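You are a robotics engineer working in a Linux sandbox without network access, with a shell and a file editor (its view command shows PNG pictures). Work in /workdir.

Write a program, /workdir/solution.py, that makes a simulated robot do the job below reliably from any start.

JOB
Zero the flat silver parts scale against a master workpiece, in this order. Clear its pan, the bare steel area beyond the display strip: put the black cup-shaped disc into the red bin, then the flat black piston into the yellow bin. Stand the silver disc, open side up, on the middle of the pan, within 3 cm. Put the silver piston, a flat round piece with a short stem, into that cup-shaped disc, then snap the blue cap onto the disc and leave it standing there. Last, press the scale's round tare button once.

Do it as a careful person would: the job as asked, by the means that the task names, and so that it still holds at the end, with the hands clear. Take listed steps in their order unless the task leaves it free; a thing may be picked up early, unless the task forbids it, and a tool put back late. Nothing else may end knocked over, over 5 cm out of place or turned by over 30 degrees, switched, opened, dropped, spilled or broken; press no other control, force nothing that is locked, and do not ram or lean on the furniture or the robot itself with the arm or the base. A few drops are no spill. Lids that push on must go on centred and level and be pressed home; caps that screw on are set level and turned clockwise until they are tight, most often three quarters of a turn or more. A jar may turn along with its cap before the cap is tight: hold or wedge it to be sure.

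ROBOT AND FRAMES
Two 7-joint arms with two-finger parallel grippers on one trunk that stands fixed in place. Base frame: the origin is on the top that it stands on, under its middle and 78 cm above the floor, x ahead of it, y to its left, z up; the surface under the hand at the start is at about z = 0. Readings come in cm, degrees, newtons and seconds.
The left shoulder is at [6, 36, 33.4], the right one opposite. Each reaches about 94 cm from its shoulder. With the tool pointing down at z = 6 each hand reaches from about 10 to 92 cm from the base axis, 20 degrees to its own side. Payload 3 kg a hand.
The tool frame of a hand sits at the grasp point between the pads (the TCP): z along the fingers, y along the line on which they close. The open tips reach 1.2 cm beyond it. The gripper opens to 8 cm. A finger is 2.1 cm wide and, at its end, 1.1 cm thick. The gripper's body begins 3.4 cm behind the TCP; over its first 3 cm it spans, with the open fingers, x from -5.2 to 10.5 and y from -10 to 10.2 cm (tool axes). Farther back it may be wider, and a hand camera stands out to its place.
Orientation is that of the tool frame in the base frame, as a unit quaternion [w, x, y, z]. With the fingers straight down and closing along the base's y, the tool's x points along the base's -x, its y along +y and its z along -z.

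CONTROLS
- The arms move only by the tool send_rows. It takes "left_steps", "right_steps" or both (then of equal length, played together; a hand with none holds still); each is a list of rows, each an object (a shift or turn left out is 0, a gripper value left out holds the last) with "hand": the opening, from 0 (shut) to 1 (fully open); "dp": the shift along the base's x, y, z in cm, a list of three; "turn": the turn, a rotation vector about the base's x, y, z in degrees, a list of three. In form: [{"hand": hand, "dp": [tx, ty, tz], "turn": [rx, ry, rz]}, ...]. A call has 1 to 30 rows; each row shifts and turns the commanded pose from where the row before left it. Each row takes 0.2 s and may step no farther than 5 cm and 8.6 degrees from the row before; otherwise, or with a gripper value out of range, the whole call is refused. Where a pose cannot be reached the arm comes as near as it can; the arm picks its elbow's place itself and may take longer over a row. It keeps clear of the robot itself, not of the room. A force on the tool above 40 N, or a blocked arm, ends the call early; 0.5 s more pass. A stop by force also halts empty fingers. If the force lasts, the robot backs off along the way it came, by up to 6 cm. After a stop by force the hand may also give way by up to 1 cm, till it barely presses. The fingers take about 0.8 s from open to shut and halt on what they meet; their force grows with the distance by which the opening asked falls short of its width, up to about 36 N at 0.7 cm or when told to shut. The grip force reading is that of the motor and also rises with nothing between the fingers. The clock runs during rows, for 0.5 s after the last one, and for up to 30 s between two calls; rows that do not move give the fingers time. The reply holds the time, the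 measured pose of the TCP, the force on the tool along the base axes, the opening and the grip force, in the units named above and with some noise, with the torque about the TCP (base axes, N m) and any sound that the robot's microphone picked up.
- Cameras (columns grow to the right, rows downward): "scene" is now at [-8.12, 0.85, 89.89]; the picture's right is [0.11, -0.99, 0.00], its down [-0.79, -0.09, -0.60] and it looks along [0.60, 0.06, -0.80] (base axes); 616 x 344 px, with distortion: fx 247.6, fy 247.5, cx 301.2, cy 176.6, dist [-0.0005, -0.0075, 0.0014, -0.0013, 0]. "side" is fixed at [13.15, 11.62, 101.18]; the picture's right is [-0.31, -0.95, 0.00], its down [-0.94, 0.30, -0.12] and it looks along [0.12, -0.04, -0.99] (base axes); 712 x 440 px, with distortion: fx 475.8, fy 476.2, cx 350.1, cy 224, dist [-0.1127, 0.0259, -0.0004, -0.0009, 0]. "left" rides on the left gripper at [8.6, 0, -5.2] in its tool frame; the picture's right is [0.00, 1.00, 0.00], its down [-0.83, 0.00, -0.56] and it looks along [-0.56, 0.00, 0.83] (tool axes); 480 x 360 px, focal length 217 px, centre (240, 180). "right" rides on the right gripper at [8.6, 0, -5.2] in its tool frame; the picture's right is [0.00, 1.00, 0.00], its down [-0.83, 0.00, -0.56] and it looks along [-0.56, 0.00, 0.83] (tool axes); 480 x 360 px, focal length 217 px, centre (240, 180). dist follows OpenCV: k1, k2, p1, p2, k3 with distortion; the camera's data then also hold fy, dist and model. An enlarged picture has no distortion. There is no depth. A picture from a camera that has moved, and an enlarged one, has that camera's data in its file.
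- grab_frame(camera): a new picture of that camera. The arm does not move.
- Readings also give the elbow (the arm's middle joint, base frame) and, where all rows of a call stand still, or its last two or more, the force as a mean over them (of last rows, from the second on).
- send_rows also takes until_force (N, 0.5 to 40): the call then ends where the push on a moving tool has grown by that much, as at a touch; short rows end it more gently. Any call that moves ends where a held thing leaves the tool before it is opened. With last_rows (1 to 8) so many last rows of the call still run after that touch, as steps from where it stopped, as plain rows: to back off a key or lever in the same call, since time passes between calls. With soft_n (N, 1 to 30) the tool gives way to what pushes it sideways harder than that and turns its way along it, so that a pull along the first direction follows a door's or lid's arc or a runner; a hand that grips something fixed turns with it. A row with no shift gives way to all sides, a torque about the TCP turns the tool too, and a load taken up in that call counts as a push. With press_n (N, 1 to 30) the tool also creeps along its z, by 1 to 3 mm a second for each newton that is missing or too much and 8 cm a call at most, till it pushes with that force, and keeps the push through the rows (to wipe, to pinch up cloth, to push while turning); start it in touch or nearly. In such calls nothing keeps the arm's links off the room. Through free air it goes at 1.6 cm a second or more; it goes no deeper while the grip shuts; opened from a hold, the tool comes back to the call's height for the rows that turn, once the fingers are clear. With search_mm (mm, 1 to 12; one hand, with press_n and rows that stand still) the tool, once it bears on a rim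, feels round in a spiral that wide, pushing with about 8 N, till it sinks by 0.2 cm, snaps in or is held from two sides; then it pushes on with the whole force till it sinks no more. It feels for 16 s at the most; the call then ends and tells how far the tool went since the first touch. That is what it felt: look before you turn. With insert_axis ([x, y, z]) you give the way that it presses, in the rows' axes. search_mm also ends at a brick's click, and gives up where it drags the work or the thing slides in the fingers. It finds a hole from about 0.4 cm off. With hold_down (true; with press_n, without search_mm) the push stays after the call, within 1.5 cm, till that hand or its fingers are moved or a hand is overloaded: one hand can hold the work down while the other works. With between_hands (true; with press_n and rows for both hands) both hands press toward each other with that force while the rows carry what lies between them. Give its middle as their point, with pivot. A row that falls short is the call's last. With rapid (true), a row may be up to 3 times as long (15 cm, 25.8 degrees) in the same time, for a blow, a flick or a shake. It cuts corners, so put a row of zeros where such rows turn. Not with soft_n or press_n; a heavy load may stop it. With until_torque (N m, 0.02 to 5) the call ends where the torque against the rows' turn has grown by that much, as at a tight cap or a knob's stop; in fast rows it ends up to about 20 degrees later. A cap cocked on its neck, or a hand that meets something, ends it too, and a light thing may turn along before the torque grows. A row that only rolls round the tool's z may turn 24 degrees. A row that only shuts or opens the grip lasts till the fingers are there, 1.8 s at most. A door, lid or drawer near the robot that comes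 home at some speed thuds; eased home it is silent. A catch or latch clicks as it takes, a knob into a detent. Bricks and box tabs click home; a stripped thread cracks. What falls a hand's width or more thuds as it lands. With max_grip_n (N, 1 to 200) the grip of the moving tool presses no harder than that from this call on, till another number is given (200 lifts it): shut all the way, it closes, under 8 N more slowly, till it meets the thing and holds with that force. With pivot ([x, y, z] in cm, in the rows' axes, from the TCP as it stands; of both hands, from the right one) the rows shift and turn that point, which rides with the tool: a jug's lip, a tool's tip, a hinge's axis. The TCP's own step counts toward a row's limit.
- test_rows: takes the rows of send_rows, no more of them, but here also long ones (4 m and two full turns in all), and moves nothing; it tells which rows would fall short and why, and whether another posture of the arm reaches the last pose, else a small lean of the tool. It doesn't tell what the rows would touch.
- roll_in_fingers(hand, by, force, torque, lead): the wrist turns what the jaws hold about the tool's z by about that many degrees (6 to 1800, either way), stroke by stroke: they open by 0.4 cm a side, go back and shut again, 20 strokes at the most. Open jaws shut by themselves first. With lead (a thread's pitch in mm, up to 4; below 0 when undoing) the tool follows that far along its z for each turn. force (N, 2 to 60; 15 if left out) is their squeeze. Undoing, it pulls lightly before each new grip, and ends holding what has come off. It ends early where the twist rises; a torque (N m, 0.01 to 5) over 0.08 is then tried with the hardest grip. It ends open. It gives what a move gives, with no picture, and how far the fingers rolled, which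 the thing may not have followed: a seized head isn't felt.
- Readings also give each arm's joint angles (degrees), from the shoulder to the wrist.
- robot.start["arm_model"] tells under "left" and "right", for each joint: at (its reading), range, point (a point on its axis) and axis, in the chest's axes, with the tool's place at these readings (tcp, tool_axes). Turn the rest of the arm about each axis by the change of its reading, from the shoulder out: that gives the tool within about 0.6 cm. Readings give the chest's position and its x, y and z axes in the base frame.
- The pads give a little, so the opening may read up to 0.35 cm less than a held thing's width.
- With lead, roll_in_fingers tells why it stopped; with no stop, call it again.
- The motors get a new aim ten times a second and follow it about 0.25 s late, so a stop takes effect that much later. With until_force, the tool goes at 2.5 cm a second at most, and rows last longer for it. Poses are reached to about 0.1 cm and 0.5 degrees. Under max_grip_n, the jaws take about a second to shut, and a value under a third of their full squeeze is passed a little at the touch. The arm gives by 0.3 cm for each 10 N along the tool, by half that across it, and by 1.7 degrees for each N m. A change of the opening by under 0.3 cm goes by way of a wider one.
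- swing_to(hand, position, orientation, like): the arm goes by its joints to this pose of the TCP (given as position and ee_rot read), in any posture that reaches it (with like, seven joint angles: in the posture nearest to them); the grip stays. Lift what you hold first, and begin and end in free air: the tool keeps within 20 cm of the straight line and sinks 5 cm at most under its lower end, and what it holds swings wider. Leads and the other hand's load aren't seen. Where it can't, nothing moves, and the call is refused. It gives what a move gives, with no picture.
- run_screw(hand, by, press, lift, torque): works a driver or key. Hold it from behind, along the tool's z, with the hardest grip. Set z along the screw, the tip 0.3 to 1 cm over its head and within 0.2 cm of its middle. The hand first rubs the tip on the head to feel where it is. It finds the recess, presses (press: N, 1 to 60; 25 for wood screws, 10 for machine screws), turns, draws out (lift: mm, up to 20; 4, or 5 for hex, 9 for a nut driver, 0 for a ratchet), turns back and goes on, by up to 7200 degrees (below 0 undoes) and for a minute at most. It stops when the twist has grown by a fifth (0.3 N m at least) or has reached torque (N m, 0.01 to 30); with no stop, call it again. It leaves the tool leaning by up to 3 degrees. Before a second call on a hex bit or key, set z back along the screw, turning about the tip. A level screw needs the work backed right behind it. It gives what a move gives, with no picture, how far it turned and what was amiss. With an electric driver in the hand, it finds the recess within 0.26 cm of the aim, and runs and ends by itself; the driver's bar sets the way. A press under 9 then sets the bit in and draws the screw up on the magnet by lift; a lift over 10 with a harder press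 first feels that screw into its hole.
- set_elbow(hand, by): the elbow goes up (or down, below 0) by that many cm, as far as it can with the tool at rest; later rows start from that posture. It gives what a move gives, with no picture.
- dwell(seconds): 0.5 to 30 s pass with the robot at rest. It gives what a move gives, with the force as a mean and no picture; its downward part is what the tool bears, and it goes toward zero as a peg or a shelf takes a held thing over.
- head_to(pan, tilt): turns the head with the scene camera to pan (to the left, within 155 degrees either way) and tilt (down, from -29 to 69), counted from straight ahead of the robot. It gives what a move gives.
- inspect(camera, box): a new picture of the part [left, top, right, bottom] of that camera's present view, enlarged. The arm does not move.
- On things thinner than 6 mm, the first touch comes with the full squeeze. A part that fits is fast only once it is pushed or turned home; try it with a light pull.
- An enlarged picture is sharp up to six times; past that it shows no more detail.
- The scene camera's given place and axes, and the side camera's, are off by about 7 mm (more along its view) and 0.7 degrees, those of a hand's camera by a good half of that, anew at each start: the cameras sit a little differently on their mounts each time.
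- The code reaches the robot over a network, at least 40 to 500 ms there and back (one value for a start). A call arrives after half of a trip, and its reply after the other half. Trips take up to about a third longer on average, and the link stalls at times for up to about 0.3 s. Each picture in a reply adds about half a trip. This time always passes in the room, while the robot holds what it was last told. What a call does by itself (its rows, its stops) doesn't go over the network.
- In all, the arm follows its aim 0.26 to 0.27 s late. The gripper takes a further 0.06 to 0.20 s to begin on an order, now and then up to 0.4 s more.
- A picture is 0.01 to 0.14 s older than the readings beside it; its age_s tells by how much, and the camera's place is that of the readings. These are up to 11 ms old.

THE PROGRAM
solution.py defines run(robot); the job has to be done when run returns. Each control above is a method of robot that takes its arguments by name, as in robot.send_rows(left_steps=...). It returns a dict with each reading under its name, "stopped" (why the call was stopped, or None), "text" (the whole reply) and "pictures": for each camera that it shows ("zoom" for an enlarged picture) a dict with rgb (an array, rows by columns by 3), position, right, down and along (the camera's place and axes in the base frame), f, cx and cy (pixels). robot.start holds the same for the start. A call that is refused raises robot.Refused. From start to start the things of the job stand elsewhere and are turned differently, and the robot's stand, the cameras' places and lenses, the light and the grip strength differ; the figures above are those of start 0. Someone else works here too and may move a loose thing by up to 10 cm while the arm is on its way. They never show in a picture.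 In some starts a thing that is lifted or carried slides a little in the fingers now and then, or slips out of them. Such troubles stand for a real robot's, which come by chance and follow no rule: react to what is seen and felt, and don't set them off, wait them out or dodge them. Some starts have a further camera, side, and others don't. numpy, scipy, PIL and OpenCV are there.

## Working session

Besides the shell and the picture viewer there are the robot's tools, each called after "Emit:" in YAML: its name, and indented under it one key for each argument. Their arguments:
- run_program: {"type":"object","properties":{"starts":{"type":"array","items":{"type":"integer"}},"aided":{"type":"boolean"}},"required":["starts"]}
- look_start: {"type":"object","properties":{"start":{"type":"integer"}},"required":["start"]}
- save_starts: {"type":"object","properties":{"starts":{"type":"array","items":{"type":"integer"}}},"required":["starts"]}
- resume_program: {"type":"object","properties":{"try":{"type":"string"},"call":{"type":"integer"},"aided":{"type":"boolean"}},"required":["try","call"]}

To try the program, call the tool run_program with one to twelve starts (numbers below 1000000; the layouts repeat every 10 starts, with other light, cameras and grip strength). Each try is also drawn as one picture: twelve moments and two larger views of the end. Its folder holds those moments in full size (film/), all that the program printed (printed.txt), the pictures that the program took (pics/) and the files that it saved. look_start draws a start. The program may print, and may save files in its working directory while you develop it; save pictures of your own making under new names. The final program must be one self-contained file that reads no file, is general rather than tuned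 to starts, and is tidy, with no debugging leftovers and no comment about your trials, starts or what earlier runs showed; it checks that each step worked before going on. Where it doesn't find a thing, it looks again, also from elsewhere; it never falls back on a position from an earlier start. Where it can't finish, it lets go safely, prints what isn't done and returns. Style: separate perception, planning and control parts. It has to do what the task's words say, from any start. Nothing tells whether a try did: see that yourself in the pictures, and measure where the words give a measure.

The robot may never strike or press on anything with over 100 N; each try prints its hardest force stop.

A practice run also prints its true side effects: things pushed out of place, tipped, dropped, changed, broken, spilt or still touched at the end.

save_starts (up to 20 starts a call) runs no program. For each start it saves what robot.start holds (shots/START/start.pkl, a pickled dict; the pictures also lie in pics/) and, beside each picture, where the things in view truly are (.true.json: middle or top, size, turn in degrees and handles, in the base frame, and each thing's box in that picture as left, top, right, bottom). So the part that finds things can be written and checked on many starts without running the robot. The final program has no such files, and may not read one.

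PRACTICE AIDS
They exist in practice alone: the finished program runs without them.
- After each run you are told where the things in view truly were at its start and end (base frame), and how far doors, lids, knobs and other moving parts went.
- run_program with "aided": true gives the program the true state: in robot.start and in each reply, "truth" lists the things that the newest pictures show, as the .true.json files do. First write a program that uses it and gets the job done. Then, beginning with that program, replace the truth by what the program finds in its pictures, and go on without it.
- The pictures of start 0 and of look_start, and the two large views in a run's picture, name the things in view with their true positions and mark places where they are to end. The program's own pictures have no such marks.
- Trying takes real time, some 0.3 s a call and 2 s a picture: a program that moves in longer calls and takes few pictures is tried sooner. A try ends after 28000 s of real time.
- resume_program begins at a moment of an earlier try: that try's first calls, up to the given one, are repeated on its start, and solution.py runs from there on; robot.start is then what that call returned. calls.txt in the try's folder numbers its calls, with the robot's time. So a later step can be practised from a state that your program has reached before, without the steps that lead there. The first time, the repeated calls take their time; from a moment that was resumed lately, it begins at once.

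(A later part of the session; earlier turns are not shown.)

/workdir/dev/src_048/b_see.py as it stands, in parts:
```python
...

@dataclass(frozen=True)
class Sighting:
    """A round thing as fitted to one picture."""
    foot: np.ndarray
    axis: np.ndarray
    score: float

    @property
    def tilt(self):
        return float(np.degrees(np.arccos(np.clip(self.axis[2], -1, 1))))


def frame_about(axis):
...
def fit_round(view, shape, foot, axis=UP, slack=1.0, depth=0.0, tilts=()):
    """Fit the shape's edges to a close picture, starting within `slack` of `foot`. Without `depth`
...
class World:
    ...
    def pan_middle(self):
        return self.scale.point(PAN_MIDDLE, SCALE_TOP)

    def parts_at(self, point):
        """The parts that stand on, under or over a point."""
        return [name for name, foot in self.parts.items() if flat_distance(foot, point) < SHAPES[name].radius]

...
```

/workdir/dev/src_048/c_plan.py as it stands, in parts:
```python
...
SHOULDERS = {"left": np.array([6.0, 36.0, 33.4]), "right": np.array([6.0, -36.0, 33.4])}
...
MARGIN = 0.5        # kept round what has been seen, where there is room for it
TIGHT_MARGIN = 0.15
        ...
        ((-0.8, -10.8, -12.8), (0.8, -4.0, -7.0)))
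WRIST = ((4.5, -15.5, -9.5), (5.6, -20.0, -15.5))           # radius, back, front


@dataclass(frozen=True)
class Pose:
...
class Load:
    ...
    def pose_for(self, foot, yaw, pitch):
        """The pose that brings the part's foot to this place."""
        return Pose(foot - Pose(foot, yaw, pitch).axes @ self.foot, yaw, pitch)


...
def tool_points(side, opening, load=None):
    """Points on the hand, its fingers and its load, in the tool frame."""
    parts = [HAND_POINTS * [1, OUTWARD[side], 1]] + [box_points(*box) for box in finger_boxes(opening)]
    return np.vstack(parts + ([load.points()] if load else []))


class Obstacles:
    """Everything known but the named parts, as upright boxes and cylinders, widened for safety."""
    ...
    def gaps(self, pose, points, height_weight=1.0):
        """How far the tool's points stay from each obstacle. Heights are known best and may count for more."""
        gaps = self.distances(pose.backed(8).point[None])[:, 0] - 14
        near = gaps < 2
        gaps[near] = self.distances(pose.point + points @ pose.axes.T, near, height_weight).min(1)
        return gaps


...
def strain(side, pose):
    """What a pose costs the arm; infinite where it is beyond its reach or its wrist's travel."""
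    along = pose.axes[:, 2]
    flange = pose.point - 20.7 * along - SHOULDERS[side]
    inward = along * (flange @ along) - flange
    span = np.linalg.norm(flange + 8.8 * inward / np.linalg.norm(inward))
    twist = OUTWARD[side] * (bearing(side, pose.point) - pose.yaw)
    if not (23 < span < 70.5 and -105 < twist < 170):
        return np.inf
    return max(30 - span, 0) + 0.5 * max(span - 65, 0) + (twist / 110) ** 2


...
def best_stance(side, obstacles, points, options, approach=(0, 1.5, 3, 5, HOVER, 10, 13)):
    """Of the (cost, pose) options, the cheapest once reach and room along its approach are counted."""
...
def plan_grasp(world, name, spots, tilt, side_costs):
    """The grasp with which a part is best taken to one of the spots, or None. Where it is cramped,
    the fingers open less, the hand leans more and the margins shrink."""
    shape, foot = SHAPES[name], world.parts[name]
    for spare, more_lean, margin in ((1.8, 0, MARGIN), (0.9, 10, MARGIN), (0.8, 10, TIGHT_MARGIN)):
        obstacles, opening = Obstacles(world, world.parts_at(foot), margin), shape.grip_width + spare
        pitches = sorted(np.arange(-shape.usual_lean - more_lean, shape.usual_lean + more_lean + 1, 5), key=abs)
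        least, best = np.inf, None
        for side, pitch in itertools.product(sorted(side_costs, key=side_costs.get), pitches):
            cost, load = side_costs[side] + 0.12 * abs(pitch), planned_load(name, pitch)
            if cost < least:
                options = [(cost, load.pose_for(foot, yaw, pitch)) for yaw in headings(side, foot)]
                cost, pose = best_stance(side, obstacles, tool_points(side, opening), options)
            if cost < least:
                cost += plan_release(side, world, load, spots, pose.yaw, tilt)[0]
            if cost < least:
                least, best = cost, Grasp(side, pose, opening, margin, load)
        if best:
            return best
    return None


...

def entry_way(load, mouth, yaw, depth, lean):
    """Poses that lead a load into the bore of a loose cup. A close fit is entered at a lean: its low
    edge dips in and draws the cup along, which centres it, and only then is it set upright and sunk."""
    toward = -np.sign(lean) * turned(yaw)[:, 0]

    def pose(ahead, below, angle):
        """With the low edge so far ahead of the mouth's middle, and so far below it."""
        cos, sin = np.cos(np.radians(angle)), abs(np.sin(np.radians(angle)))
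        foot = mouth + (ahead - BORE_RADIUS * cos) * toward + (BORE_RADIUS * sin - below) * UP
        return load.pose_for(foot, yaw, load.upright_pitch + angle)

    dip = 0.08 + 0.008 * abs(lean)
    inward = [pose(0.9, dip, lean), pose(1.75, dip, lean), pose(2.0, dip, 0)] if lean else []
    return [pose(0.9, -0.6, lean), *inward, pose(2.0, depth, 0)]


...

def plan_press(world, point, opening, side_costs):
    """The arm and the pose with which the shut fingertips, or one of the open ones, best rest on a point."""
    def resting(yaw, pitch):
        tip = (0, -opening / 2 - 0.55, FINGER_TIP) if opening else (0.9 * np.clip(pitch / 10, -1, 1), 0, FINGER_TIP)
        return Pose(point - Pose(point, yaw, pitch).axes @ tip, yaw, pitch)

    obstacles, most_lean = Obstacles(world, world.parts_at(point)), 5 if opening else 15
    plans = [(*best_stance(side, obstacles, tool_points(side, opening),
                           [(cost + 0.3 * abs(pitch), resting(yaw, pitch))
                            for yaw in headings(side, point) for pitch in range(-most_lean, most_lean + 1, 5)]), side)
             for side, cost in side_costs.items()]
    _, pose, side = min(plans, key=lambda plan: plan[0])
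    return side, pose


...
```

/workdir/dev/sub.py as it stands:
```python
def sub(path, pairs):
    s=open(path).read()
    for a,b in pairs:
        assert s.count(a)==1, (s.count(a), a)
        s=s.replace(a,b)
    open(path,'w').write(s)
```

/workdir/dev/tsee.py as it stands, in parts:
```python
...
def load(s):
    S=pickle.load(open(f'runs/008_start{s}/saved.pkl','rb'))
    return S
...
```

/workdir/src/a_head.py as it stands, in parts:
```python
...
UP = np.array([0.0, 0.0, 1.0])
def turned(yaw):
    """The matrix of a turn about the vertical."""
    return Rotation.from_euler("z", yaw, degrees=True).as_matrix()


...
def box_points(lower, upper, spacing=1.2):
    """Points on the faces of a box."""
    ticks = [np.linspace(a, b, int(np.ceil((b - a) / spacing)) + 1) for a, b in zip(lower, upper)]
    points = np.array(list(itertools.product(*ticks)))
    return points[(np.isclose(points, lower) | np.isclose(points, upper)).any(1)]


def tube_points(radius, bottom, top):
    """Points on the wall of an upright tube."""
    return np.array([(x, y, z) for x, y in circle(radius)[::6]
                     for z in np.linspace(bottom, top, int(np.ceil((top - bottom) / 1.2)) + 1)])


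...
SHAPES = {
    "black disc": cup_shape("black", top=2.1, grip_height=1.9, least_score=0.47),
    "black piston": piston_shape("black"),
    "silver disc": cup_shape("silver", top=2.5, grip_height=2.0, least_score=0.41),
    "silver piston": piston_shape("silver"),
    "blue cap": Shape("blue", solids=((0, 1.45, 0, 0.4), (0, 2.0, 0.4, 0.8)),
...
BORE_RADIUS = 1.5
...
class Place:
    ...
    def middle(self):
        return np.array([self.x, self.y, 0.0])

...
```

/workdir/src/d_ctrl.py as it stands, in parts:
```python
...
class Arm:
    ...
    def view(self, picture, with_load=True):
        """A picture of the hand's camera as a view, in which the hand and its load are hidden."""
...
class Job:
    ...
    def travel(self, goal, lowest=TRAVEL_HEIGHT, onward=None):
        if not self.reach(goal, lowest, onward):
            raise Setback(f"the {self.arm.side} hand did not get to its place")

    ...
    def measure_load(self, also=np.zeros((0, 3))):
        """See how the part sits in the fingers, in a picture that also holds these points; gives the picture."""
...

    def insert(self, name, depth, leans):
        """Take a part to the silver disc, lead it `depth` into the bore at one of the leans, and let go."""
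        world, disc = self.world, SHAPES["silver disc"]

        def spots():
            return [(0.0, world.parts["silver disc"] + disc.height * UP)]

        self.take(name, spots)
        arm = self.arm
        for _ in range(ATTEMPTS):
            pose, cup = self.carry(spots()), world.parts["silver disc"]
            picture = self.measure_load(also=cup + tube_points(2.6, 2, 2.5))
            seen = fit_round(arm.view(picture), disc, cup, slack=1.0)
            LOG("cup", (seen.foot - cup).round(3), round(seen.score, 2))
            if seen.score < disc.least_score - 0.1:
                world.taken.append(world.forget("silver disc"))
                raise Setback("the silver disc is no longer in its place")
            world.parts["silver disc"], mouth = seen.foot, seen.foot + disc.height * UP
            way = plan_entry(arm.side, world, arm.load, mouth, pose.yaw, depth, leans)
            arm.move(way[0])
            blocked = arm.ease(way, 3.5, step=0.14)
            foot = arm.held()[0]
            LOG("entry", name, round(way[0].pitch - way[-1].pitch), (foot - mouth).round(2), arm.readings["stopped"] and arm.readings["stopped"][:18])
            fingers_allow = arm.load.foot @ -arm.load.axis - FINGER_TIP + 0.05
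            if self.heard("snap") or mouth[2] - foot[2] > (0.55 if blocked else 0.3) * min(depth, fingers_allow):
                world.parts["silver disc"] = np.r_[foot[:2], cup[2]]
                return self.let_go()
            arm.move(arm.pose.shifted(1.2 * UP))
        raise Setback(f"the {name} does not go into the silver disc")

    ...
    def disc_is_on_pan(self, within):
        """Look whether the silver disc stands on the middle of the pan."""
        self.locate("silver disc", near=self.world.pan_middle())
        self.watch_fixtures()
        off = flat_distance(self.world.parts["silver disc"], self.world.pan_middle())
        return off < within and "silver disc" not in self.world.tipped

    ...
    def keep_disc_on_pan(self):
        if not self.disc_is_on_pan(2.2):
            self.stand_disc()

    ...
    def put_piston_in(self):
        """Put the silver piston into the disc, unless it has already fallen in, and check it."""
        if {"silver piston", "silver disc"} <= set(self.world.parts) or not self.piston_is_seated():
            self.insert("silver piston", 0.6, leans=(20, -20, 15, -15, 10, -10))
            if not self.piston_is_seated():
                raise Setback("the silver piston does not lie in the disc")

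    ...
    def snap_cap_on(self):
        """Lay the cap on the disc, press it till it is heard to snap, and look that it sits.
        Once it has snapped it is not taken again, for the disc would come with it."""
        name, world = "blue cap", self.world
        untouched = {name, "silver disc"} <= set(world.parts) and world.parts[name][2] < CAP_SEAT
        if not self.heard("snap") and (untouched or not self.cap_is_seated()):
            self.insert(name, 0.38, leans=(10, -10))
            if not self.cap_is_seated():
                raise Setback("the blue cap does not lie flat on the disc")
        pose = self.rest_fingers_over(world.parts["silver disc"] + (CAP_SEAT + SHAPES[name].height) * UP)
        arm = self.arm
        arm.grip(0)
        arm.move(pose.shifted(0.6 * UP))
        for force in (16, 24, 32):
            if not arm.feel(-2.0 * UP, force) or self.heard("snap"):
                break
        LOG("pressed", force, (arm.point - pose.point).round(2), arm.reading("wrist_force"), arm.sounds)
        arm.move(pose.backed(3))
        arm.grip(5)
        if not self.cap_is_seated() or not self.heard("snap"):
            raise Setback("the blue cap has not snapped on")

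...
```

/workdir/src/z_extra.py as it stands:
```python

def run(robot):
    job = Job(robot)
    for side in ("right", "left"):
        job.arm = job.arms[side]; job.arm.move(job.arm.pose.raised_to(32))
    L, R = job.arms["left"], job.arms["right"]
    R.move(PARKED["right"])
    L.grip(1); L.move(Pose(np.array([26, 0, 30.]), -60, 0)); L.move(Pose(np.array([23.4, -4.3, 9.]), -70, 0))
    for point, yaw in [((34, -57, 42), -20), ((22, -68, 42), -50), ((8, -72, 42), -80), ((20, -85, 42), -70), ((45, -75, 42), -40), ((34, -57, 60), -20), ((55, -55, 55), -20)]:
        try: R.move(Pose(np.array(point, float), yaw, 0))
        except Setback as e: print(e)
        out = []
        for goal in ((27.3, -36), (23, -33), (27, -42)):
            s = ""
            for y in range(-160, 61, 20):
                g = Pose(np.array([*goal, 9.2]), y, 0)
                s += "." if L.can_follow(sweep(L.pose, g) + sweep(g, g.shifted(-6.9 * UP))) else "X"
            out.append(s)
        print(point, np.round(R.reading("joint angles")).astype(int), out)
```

```bash
cd /workdir; cp -r src dev/src_052; cp dev/z_extra_tip.py src/z_extra.py; python - <<'E'
exec(open('dev/sub.py').read())
s=open('src/c_plan.py').read()
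a=s.index('def entry_way'); b=s.index('def plan_press')
s=s[:a]+'''def entry_way(load, mouth, yaw, lean):
    """Poses that lead a load into the bore of a loose cup. A close fit is entered at a lean: its low edge dips
    in and draws the cup along, which centres it, while it is set upright and sunk. Then the cup is drawn back."""
    entry, toward = ENTRIES[load.name], -np.sign(lean) * turned(yaw)[:, 0]

    def pose(drawn, below, angle):
        """With the low edge so far beyond the wall of the bore, and so far below its mouth."""
        cos, sin = np.cos(np.radians(angle)), abs(np.sin(np.radians(angle)))
        foot = mouth + (drawn + BORE_RADIUS * (1 - cos)) * toward + (BORE_RADIUS * sin - below) * UP
        return load.pose_for(foot, yaw, load.upright_pitch + angle)

    dip = 0.08 + 0.008 * abs(lean)
    return [pose(-0.6, -0.6, lean), pose(-0.6, dip, lean), pose(0.1, dip, lean), pose(0.87 * entry.draw, dip, 0),
            pose(entry.draw, entry.depth, 0), pose(0, entry.depth, 0)]


def plan_entry(side, world, load, mouth, yaw):
    """The way into the bore at the best lean for which there is room, or else straight down."""
    def cost(lean):
        """A large lean is best, and one that draws the cup toward the pan's middle."""
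        outward = np.sign(lean) * turned(yaw)[:, 0] @ (world.pan_middle() - mouth)
        return -abs(lean) + 0.05 * abs(load.upright_pitch + lean) + 1.5 * outward

    obstacles, points = Obstacles(world, world.parts_at(mouth)), tool_points(side, load.width)
    for lean in sorted(ENTRIES[load.name].leans, key=cost):
        way = entry_way(load, mouth, yaw, lean)
        most_strain = strain(side, way[-1]) + 2
        if all(strain(side, pose) < most_strain and obstacles.gaps(pose, points).min() > 0.2 for pose in way):
            return way
    return entry_way(load, mouth, yaw, 0)


'''+s[b:]
open('src/c_plan.py','w').write(s)
sub('src/c_plan.py',[
('def entry_way(load, mouth, yaw, lean):','''@dataclass(frozen=True)
class Entry:
    """How a part goes into the silver disc: how deep, how far it draws the disc along, and at what leans."""
    depth: float
    draw: float
    leans: tuple


ENTRIES = {"silver piston": Entry(0.6, 1.1, (20, -20, 15, -15, 10, -10)), "blue cap": Entry(0.38, 0.5, (10, -10))}


def entry_way(load, mouth, yaw, lean):'''),
('''# radius, back, front
''','''# radius, back, front
# The hand's underside bulges beside the fingers. A grasp with room to spare keeps that off the bins' rims too.
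BULGES = (((-1.5, 3.0, -3.4), (1.5, 7.4, -2.4)), ((-1.5, -7.4, -3.4), (1.5, -3.0, -2.4)))
'''),
('''    """What a pose costs the arm; infinite where it is beyond its reach or its wrist's travel."""
''','''    """What a pose costs the arm; infinite beyond its reach or its wrist's travel, or close by the other shoulder."""
'''),
('''    span = np.linalg.norm(flange + 8.8 * inward / np.linalg.norm(inward))
''','''    wrist = flange + 8.8 * inward / np.linalg.norm(inward)
    span, room = np.linalg.norm(wrist), np.linalg.norm(wrist + SHOULDERS[side] * [0, 2, 0])
'''),
('''    if not (23 < span < 70.5 and -105 < twist < 170):''','''    if not (23 < span < 70.5 and -105 < twist < 170 and room > 21):'''),
('''0.5 * max(span - 65, 0) + (twist / 110) ** 2''','''0.5 * max(span - 65, 0) + (twist / 110) ** 2 + max(25 - room, 0)'''),
('''    for spare, more_lean, margin in ((1.8, 0, MARGIN), (0.9, 10, MARGIN), (0.8, 10, TIGHT_MARGIN)):
''','''    for spare, more_lean, margin, bulges in ((1.8, 0, MARGIN, BULGES), (0.9, 10, MARGIN, BULGES),
                                             (0.8, 10, TIGHT_MARGIN, ())):
'''),
('''                cost, pose = best_stance(side, obstacles, tool_points(side, opening), options)
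''','''                points = np.vstack([tool_points(side, opening), *(box_points(*box) for box in bulges)])
                cost, pose = best_stance(side, obstacles, points, options)
'''),
])
sub('src/d_ctrl.py',[
('''    def insert(self, name, depth, leans):
        """Take a part to the silver disc, lead it `depth` into the bore at one of the leans, and let go."""
        world, disc = self.world, SHAPES["silver disc"]
''','''    def insert(self, name):
        """Take a part to the silver disc, lead it into the bore, and let go."""
        world, disc, depth = self.world, SHAPES["silver disc"], ENTRIES[name].depth
'''),
('mouth, pose.yaw, depth, leans)','mouth, pose.yaw)'),
('self.insert("silver piston", 0.6, leans=(20, -20, 15, -15, 10, -10))','self.insert("silver piston")'),
('self.insert(name, 0.38, leans=(10, -10))','self.insert(name)'),
('seen = fit_round(arm.view(picture), disc, cup, slack=1.0)','seen = fit_round(arm.view(picture), disc, cup, slack=1.3)'),
('picture = self.measure_load(also=cup + tube_points(2.6, 2, 2.5))','picture = self.measure_load(also=cup + tube_points(3.0, 2, 2.5))'),
('if not self.disc_is_on_pan(2.2):','if not self.disc_is_on_pan(2.0):'),
])
E
python build.py; grep -n "def fit_round" -A48 src/b_see.py
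```

```text
306:def fit_round(view, shape, foot, axis=UP, slack=1.0, depth=0.0, tilts=()):
307-    """Fit the shape's edges to a close picture, starting within `slack` of `foot`. Without `depth`
308-    it keeps its height. It may turn about the axes in `tilts`."""
309-    foot, frame = np.asarray(foot, float), frame_about(axis)
310-    ray = foot + shape.face[1] * frame[:, 2] - view.origin
311-    shifts = frame_about(ray).T * [[1], [1], [0.5 * np.linalg.norm(ray) / shape.radius]] if depth else np.eye(3)[:2]
312-    tilts = np.array(tilts, float).reshape(-1, 3) / shape.radius
313-    blurs = (0.024, 0.013)
314-    fields = [edge_field(view.rgb, max(blur * view.pixels_per_cm(foot), 0.8)) for blur in blurs]
315-
316-    def refine(start):
317-        def posed(values):
318-            axes = Rotation.from_rotvec(values[len(shifts):] @ tilts).as_matrix() @ frame
319-            return start + values[:len(shifts)] @ shifts + shape.face[1] * (frame - axes)[:, 2], axes
320-
321-        def misfit(values):
322-            pixels, normals = edge_pixels(view, points, tangents, *posed(values))
323-            edges = cv2.remap(field, pixels[None].astype(np.float32), None, cv2.INTER_LINEAR)[0]
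324-            return -np.mean(edges[:, 0] * normals.real + edges[:, 1] * normals.imag)
325-
326-        best = np.zeros(len(shifts) + len(tilts))
327-        for blur, field in zip(blurs, fields):
328-            points, tangents = visible_edges(view, shape, *posed(best))
329-            if len(points) < 40:
330-                return Sighting(foot, axis, 0.0)
331-            best = descend(misfit, best, np.full(len(best), blur), 0.002).x
332-        place, axes = posed(best)
333-        return Sighting(place, axes[:, 2], -misfit(best))
334-
335-    if len(visible_edges(view, shape, foot, frame)[0]) < 40:
336-        return Sighting(foot, axis, 0.0)
337-    starts = rough_places(view, shape, foot, frame, slack, depth)
338-    return max((refine(start) for _, start in starts), key=lambda seen: seen.score)
339-
340-
341-def rough_poses(view, shape, place, slack):
342-    """The best few unlike guesses, as (foot, axis), at how a shape lies within `slack` of a place."""
343-    coarse, guesses, unlike = view.coarsened(place, 12), [], []
344-    for tilt in np.radians(np.arange(0, 181, 12)):
345-        for heading in np.linspace(0, 2 * np.pi, int(30 * np.sin(tilt)) + 1, endpoint=False):
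346-            axis = np.array([np.sin(tilt) * np.cos(heading), np.sin(tilt) * np.sin(heading), np.cos(tilt)])
347-            support, foot = rough_places(coarse, shape, shape.lying_foot(place, axis), frame_about(axis), slack, 0)[0]
348-            guesses.append((support, foot, axis))
349-    for _, foot, axis in sorted(guesses, key=lambda guess: -guess[0]):
350-        if len(unlike) < 6 and all(axis @ other < 0.95 for _, other in unlike):
351-            unlike.append((foot, axis))
352-    return unlike
353-
354-
```

```bash
cd /workdir && ls && wc -l src/*.py solution.py && diff -r src dev/src_052 | head -300
```

```text
build.py
dev
pics
runs
shots
solution.py
src
start0
   183 src/a_head.py
   536 src/b_see.py
   444 src/c_plan.py
   774 src/d_ctrl.py
    25 src/z_extra.py
  1948 solution.py
  3910 total
diff -r src/c_plan.py dev/src_052/c_plan.py
35,36d34
< # The hand's underside bulges beside the fingers. A grasp with room to spare keeps that off the bins' rims too.
< BULGES = (((-1.5, 3.0, -3.4), (1.5, 7.4, -2.4)), ((-1.5, -7.4, -3.4), (1.5, -3.0, -2.4)))
168c166
<     """What a pose costs the arm; infinite beyond its reach or its wrist's travel, or close by the other shoulder."""
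---
>     """What a pose costs the arm; infinite where it is beyond its reach or its wrist's travel."""
172,173c170
<     wrist = flange + 8.8 * inward / np.linalg.norm(inward)
<     span, room = np.linalg.norm(wrist), np.linalg.norm(wrist + SHOULDERS[side] * [0, 2, 0])
---
>     span = np.linalg.norm(flange + 8.8 * inward / np.linalg.norm(inward))
175c172
<     if not (23 < span < 70.5 and -105 < twist < 170 and room > 21):
---
>     if not (23 < span < 70.5 and -105 < twist < 170):
177c174
<     return max(30 - span, 0) + 0.5 * max(span - 65, 0) + (twist / 110) ** 2 + max(25 - room, 0)
---
>     return max(30 - span, 0) + 0.5 * max(span - 65, 0) + (twist / 110) ** 2
264,265c261
<     for spare, more_lean, margin, bulges in ((1.8, 0, MARGIN, BULGES), (0.9, 10, MARGIN, BULGES),
<                                              (0.8, 10, TIGHT_MARGIN, ())):
---
>     for spare, more_lean, margin in ((1.8, 0, MARGIN), (0.9, 10, MARGIN), (0.8, 10, TIGHT_MARGIN)):
273,274c269
<                 points = np.vstack([tool_points(side, opening), *(box_points(*box) for box in bulges)])
<                 cost, pose = best_stance(side, obstacles, points, options)
---
>                 cost, pose = best_stance(side, obstacles, tool_points(side, opening), options)
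303,317c298,301
< @dataclass(frozen=True)
< class Entry:
<     """How a part goes into the silver disc: how deep, how far it draws the disc along, and at what leans."""
<     depth: float
<     draw: float
<     leans: tuple
< 
< 
< ENTRIES = {"silver piston": Entry(0.6, 1.1, (20, -20, 15, -15, 10, -10)), "blue cap": Entry(0.38, 0.5, (10, -10))}
< 
< 
< def entry_way(load, mouth, yaw, lean):
<     """Poses that lead a load into the bore of a loose cup. A close fit is entered at a lean: its low edge dips
<     in and draws the cup along, which centres it, while it is set upright and sunk. Then the cup is drawn back."""
<     entry, toward = ENTRIES[load.name], -np.sign(lean) * turned(yaw)[:, 0]
---
> def entry_way(load, mouth, yaw, depth, lean):
>     """Poses that lead a load into the bore of a loose cup. A close fit is entered at a lean: its low
>     edge dips in and draws the cup along, which centres it, and only then is it set upright and sunk."""
>     toward = -np.sign(lean) * turned(yaw)[:, 0]
319,320c303,304
<     def pose(drawn, below, angle):
<         """With the low edge so far beyond the wall of the bore, and so far below its mouth."""
---
>     def pose(ahead, below, angle):
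>         """With the low edge so far ahead of the mouth's middle, and so far below it."""
322c306
<         foot = mouth + (drawn + BORE_RADIUS * (1 - cos)) * toward + (BORE_RADIUS * sin - below) * UP
---
>         foot = mouth + (ahead - BORE_RADIUS * cos) * toward + (BORE_RADIUS * sin - below) * UP
326,327c310,311
<     return [pose(-0.6, -0.6, lean), pose(-0.6, dip, lean), pose(0.1, dip, lean), pose(0.87 * entry.draw, dip, 0),
<             pose(entry.draw, entry.depth, 0), pose(0, entry.depth, 0)]
---
>     inward = [pose(0.9, dip, lean), pose(1.75, dip, lean), pose(2.0, dip, 0)] if lean else []
>     return [pose(0.9, -0.6, lean), *inward, pose(2.0, depth, 0)]
330,331c314,315
< def plan_entry(side, world, load, mouth, yaw):
<     """The way into the bore at the best lean for which there is room, or else straight down."""
---
> def plan_entry(side, world, load, mouth, yaw, depth, leans):
>     """The way into the bore at the first of the leans for which there is room, or else straight down."""
335c319
<         return -abs(lean) + 0.05 * abs(load.upright_pitch + lean) + 1.5 * outward
---
>         return -abs(lean) + 0.05 * abs(load.upright_pitch + lean) + 0.5 * outward
338,339c322,323
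<     for lean in sorted(ENTRIES[load.name].leans, key=cost):
<         way = entry_way(load, mouth, yaw, lean)
---
>     for lean in sorted(leans, key=cost):
>         way = entry_way(load, mouth, yaw, depth, lean)
343c327
<     return entry_way(load, mouth, yaw, 0)
---
>     return entry_way(load, mouth, yaw, depth, 0)
diff -r src/d_ctrl.py dev/src_052/d_ctrl.py
495,497c495,497
<     def insert(self, name):
<         """Take a part to the silver disc, lead it into the bore, and let go."""
<         world, disc, depth = self.world, SHAPES["silver disc"], ENTRIES[name].depth
---
>     def insert(self, name, depth, leans):
>         """Take a part to the silver disc, lead it `depth` into the bore at one of the leans, and let go."""
>         world, disc = self.world, SHAPES["silver disc"]
506,507c506,507
<             picture = self.measure_load(also=cup + tube_points(3.0, 2, 2.5))
<             seen = fit_round(arm.view(picture), disc, cup, slack=1.3)
---
>             picture = self.measure_load(also=cup + tube_points(2.6, 2, 2.5))
>             seen = fit_round(arm.view(picture), disc, cup, slack=1.0)
513c513
<             way = plan_entry(arm.side, world, arm.load, mouth, pose.yaw)
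---
>             way = plan_entry(arm.side, world, arm.load, mouth, pose.yaw, depth, leans)
609c609
<         if not self.disc_is_on_pan(2.0):
---
>         if not self.disc_is_on_pan(2.2):
657c657
<             self.insert("silver piston")
---
>             self.insert("silver piston", 0.6, leans=(20, -20, 15, -15, 10, -10))
682c682
<             self.insert(name)
---
>             self.insert(name, 0.38, leans=(10, -10))
diff -r src/z_extra.py dev/src_052/z_extra.py
2,25c2,19
< _take = Job.take
< _rng = None
< _drops = set()
< def take(self, name, spots, tilt=0):
<     _take(self, name, spots, tilt)
<     if name in _drops: return
<     _drops.add(name)
<     w, arm = self.world, self.arm; rng = np.random.default_rng(int(w.scale.x * 7 + len(_drops) + 1000 * abs(arm.robot.start["pictures"]["scene"]["position"][0])))
<     free = free_spots(w, w.pan_middle())
<     for k in range(40):
<         if rng.random() < 0.45:
<             p = w.scale.point((rng.uniform(-6, 6), rng.choice([-1, 1]) * 8.4)); pitch = rng.uniform(0, 30); z = 5.5
<         else:
<             p = free[rng.integers(len(free))][1]; pitch = rng.uniform(55, 75) if "cap" not in name else 25; z = p[2] + 6.0
<         if any(flat_distance(p, f) < 7 for f in w.parts.values()): continue
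<         pose = Pose(p * [1, 1, 0] + z * UP, bearing(arm.side, p) + rng.uniform(-30, 30), pitch)
<         if strain(arm.side, pose) < 3 and Obstacles(w).gaps(pose, tool_points(arm.side, 6, arm.load)).min() > 0.5 and self.reach(pose, 9): break
<     arm.load = None; arm.grip(6); arm.robot.dwell(seconds=2)
<     arm.move(arm.pose.raised_to(14))
<     t = arm.robot.grab_frame(camera=arm.side)
<     info = [(x.get("centre"), x.get("tilt")) for x in t["truth"] if x["name"] == name.split()[1] and x["centre"][2] < 9 and all(flat_distance(x["centre"], f) > 2 for f in w.parts.values())]
<     print("DROP", name, info); LOG("DROP", name, info)
<     raise Setback("dropped")
< Job.take = take
---
> def run(robot):
>     job = Job(robot)
>     for side in ("right", "left"):
>         job.arm = job.arms[side]; job.arm.move(job.arm.pose.raised_to(32))
>     L, R = job.arms["left"], job.arms["right"]
>     R.move(PARKED["right"])
>     L.grip(1); L.move(Pose(np.array([26, 0, 30.]), -60, 0)); L.move(Pose(np.array([23.4, -4.3, 9.]), -70, 0))
>     for point, yaw in [((34, -57, 42), -20), ((22, -68, 42), -50), ((8, -72, 42), -80), ((20, -85, 42), -70), ((45, -75, 42), -40), ((34, -57, 60), -20), ((55, -55, 55), -20)]:
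>         try: R.move(Pose(np.array(point, float), yaw, 0))
>         except Setback as e: print(e)
>         out = []
>         for goal in ((27.3, -36), (23, -33), (27, -42)):
>             s = ""
>             for y in range(-160, 61, 20):
>                 g = Pose(np.array([*goal, 9.2]), y, 0)
>                 s += "." if L.can_follow(sweep(L.pose, g) + sweep(g, g.shifted(-6.9 * UP))) else "X"
>             out.append(s)
>         print(point, np.round(R.reading("joint angles")).astype(int), out)
```

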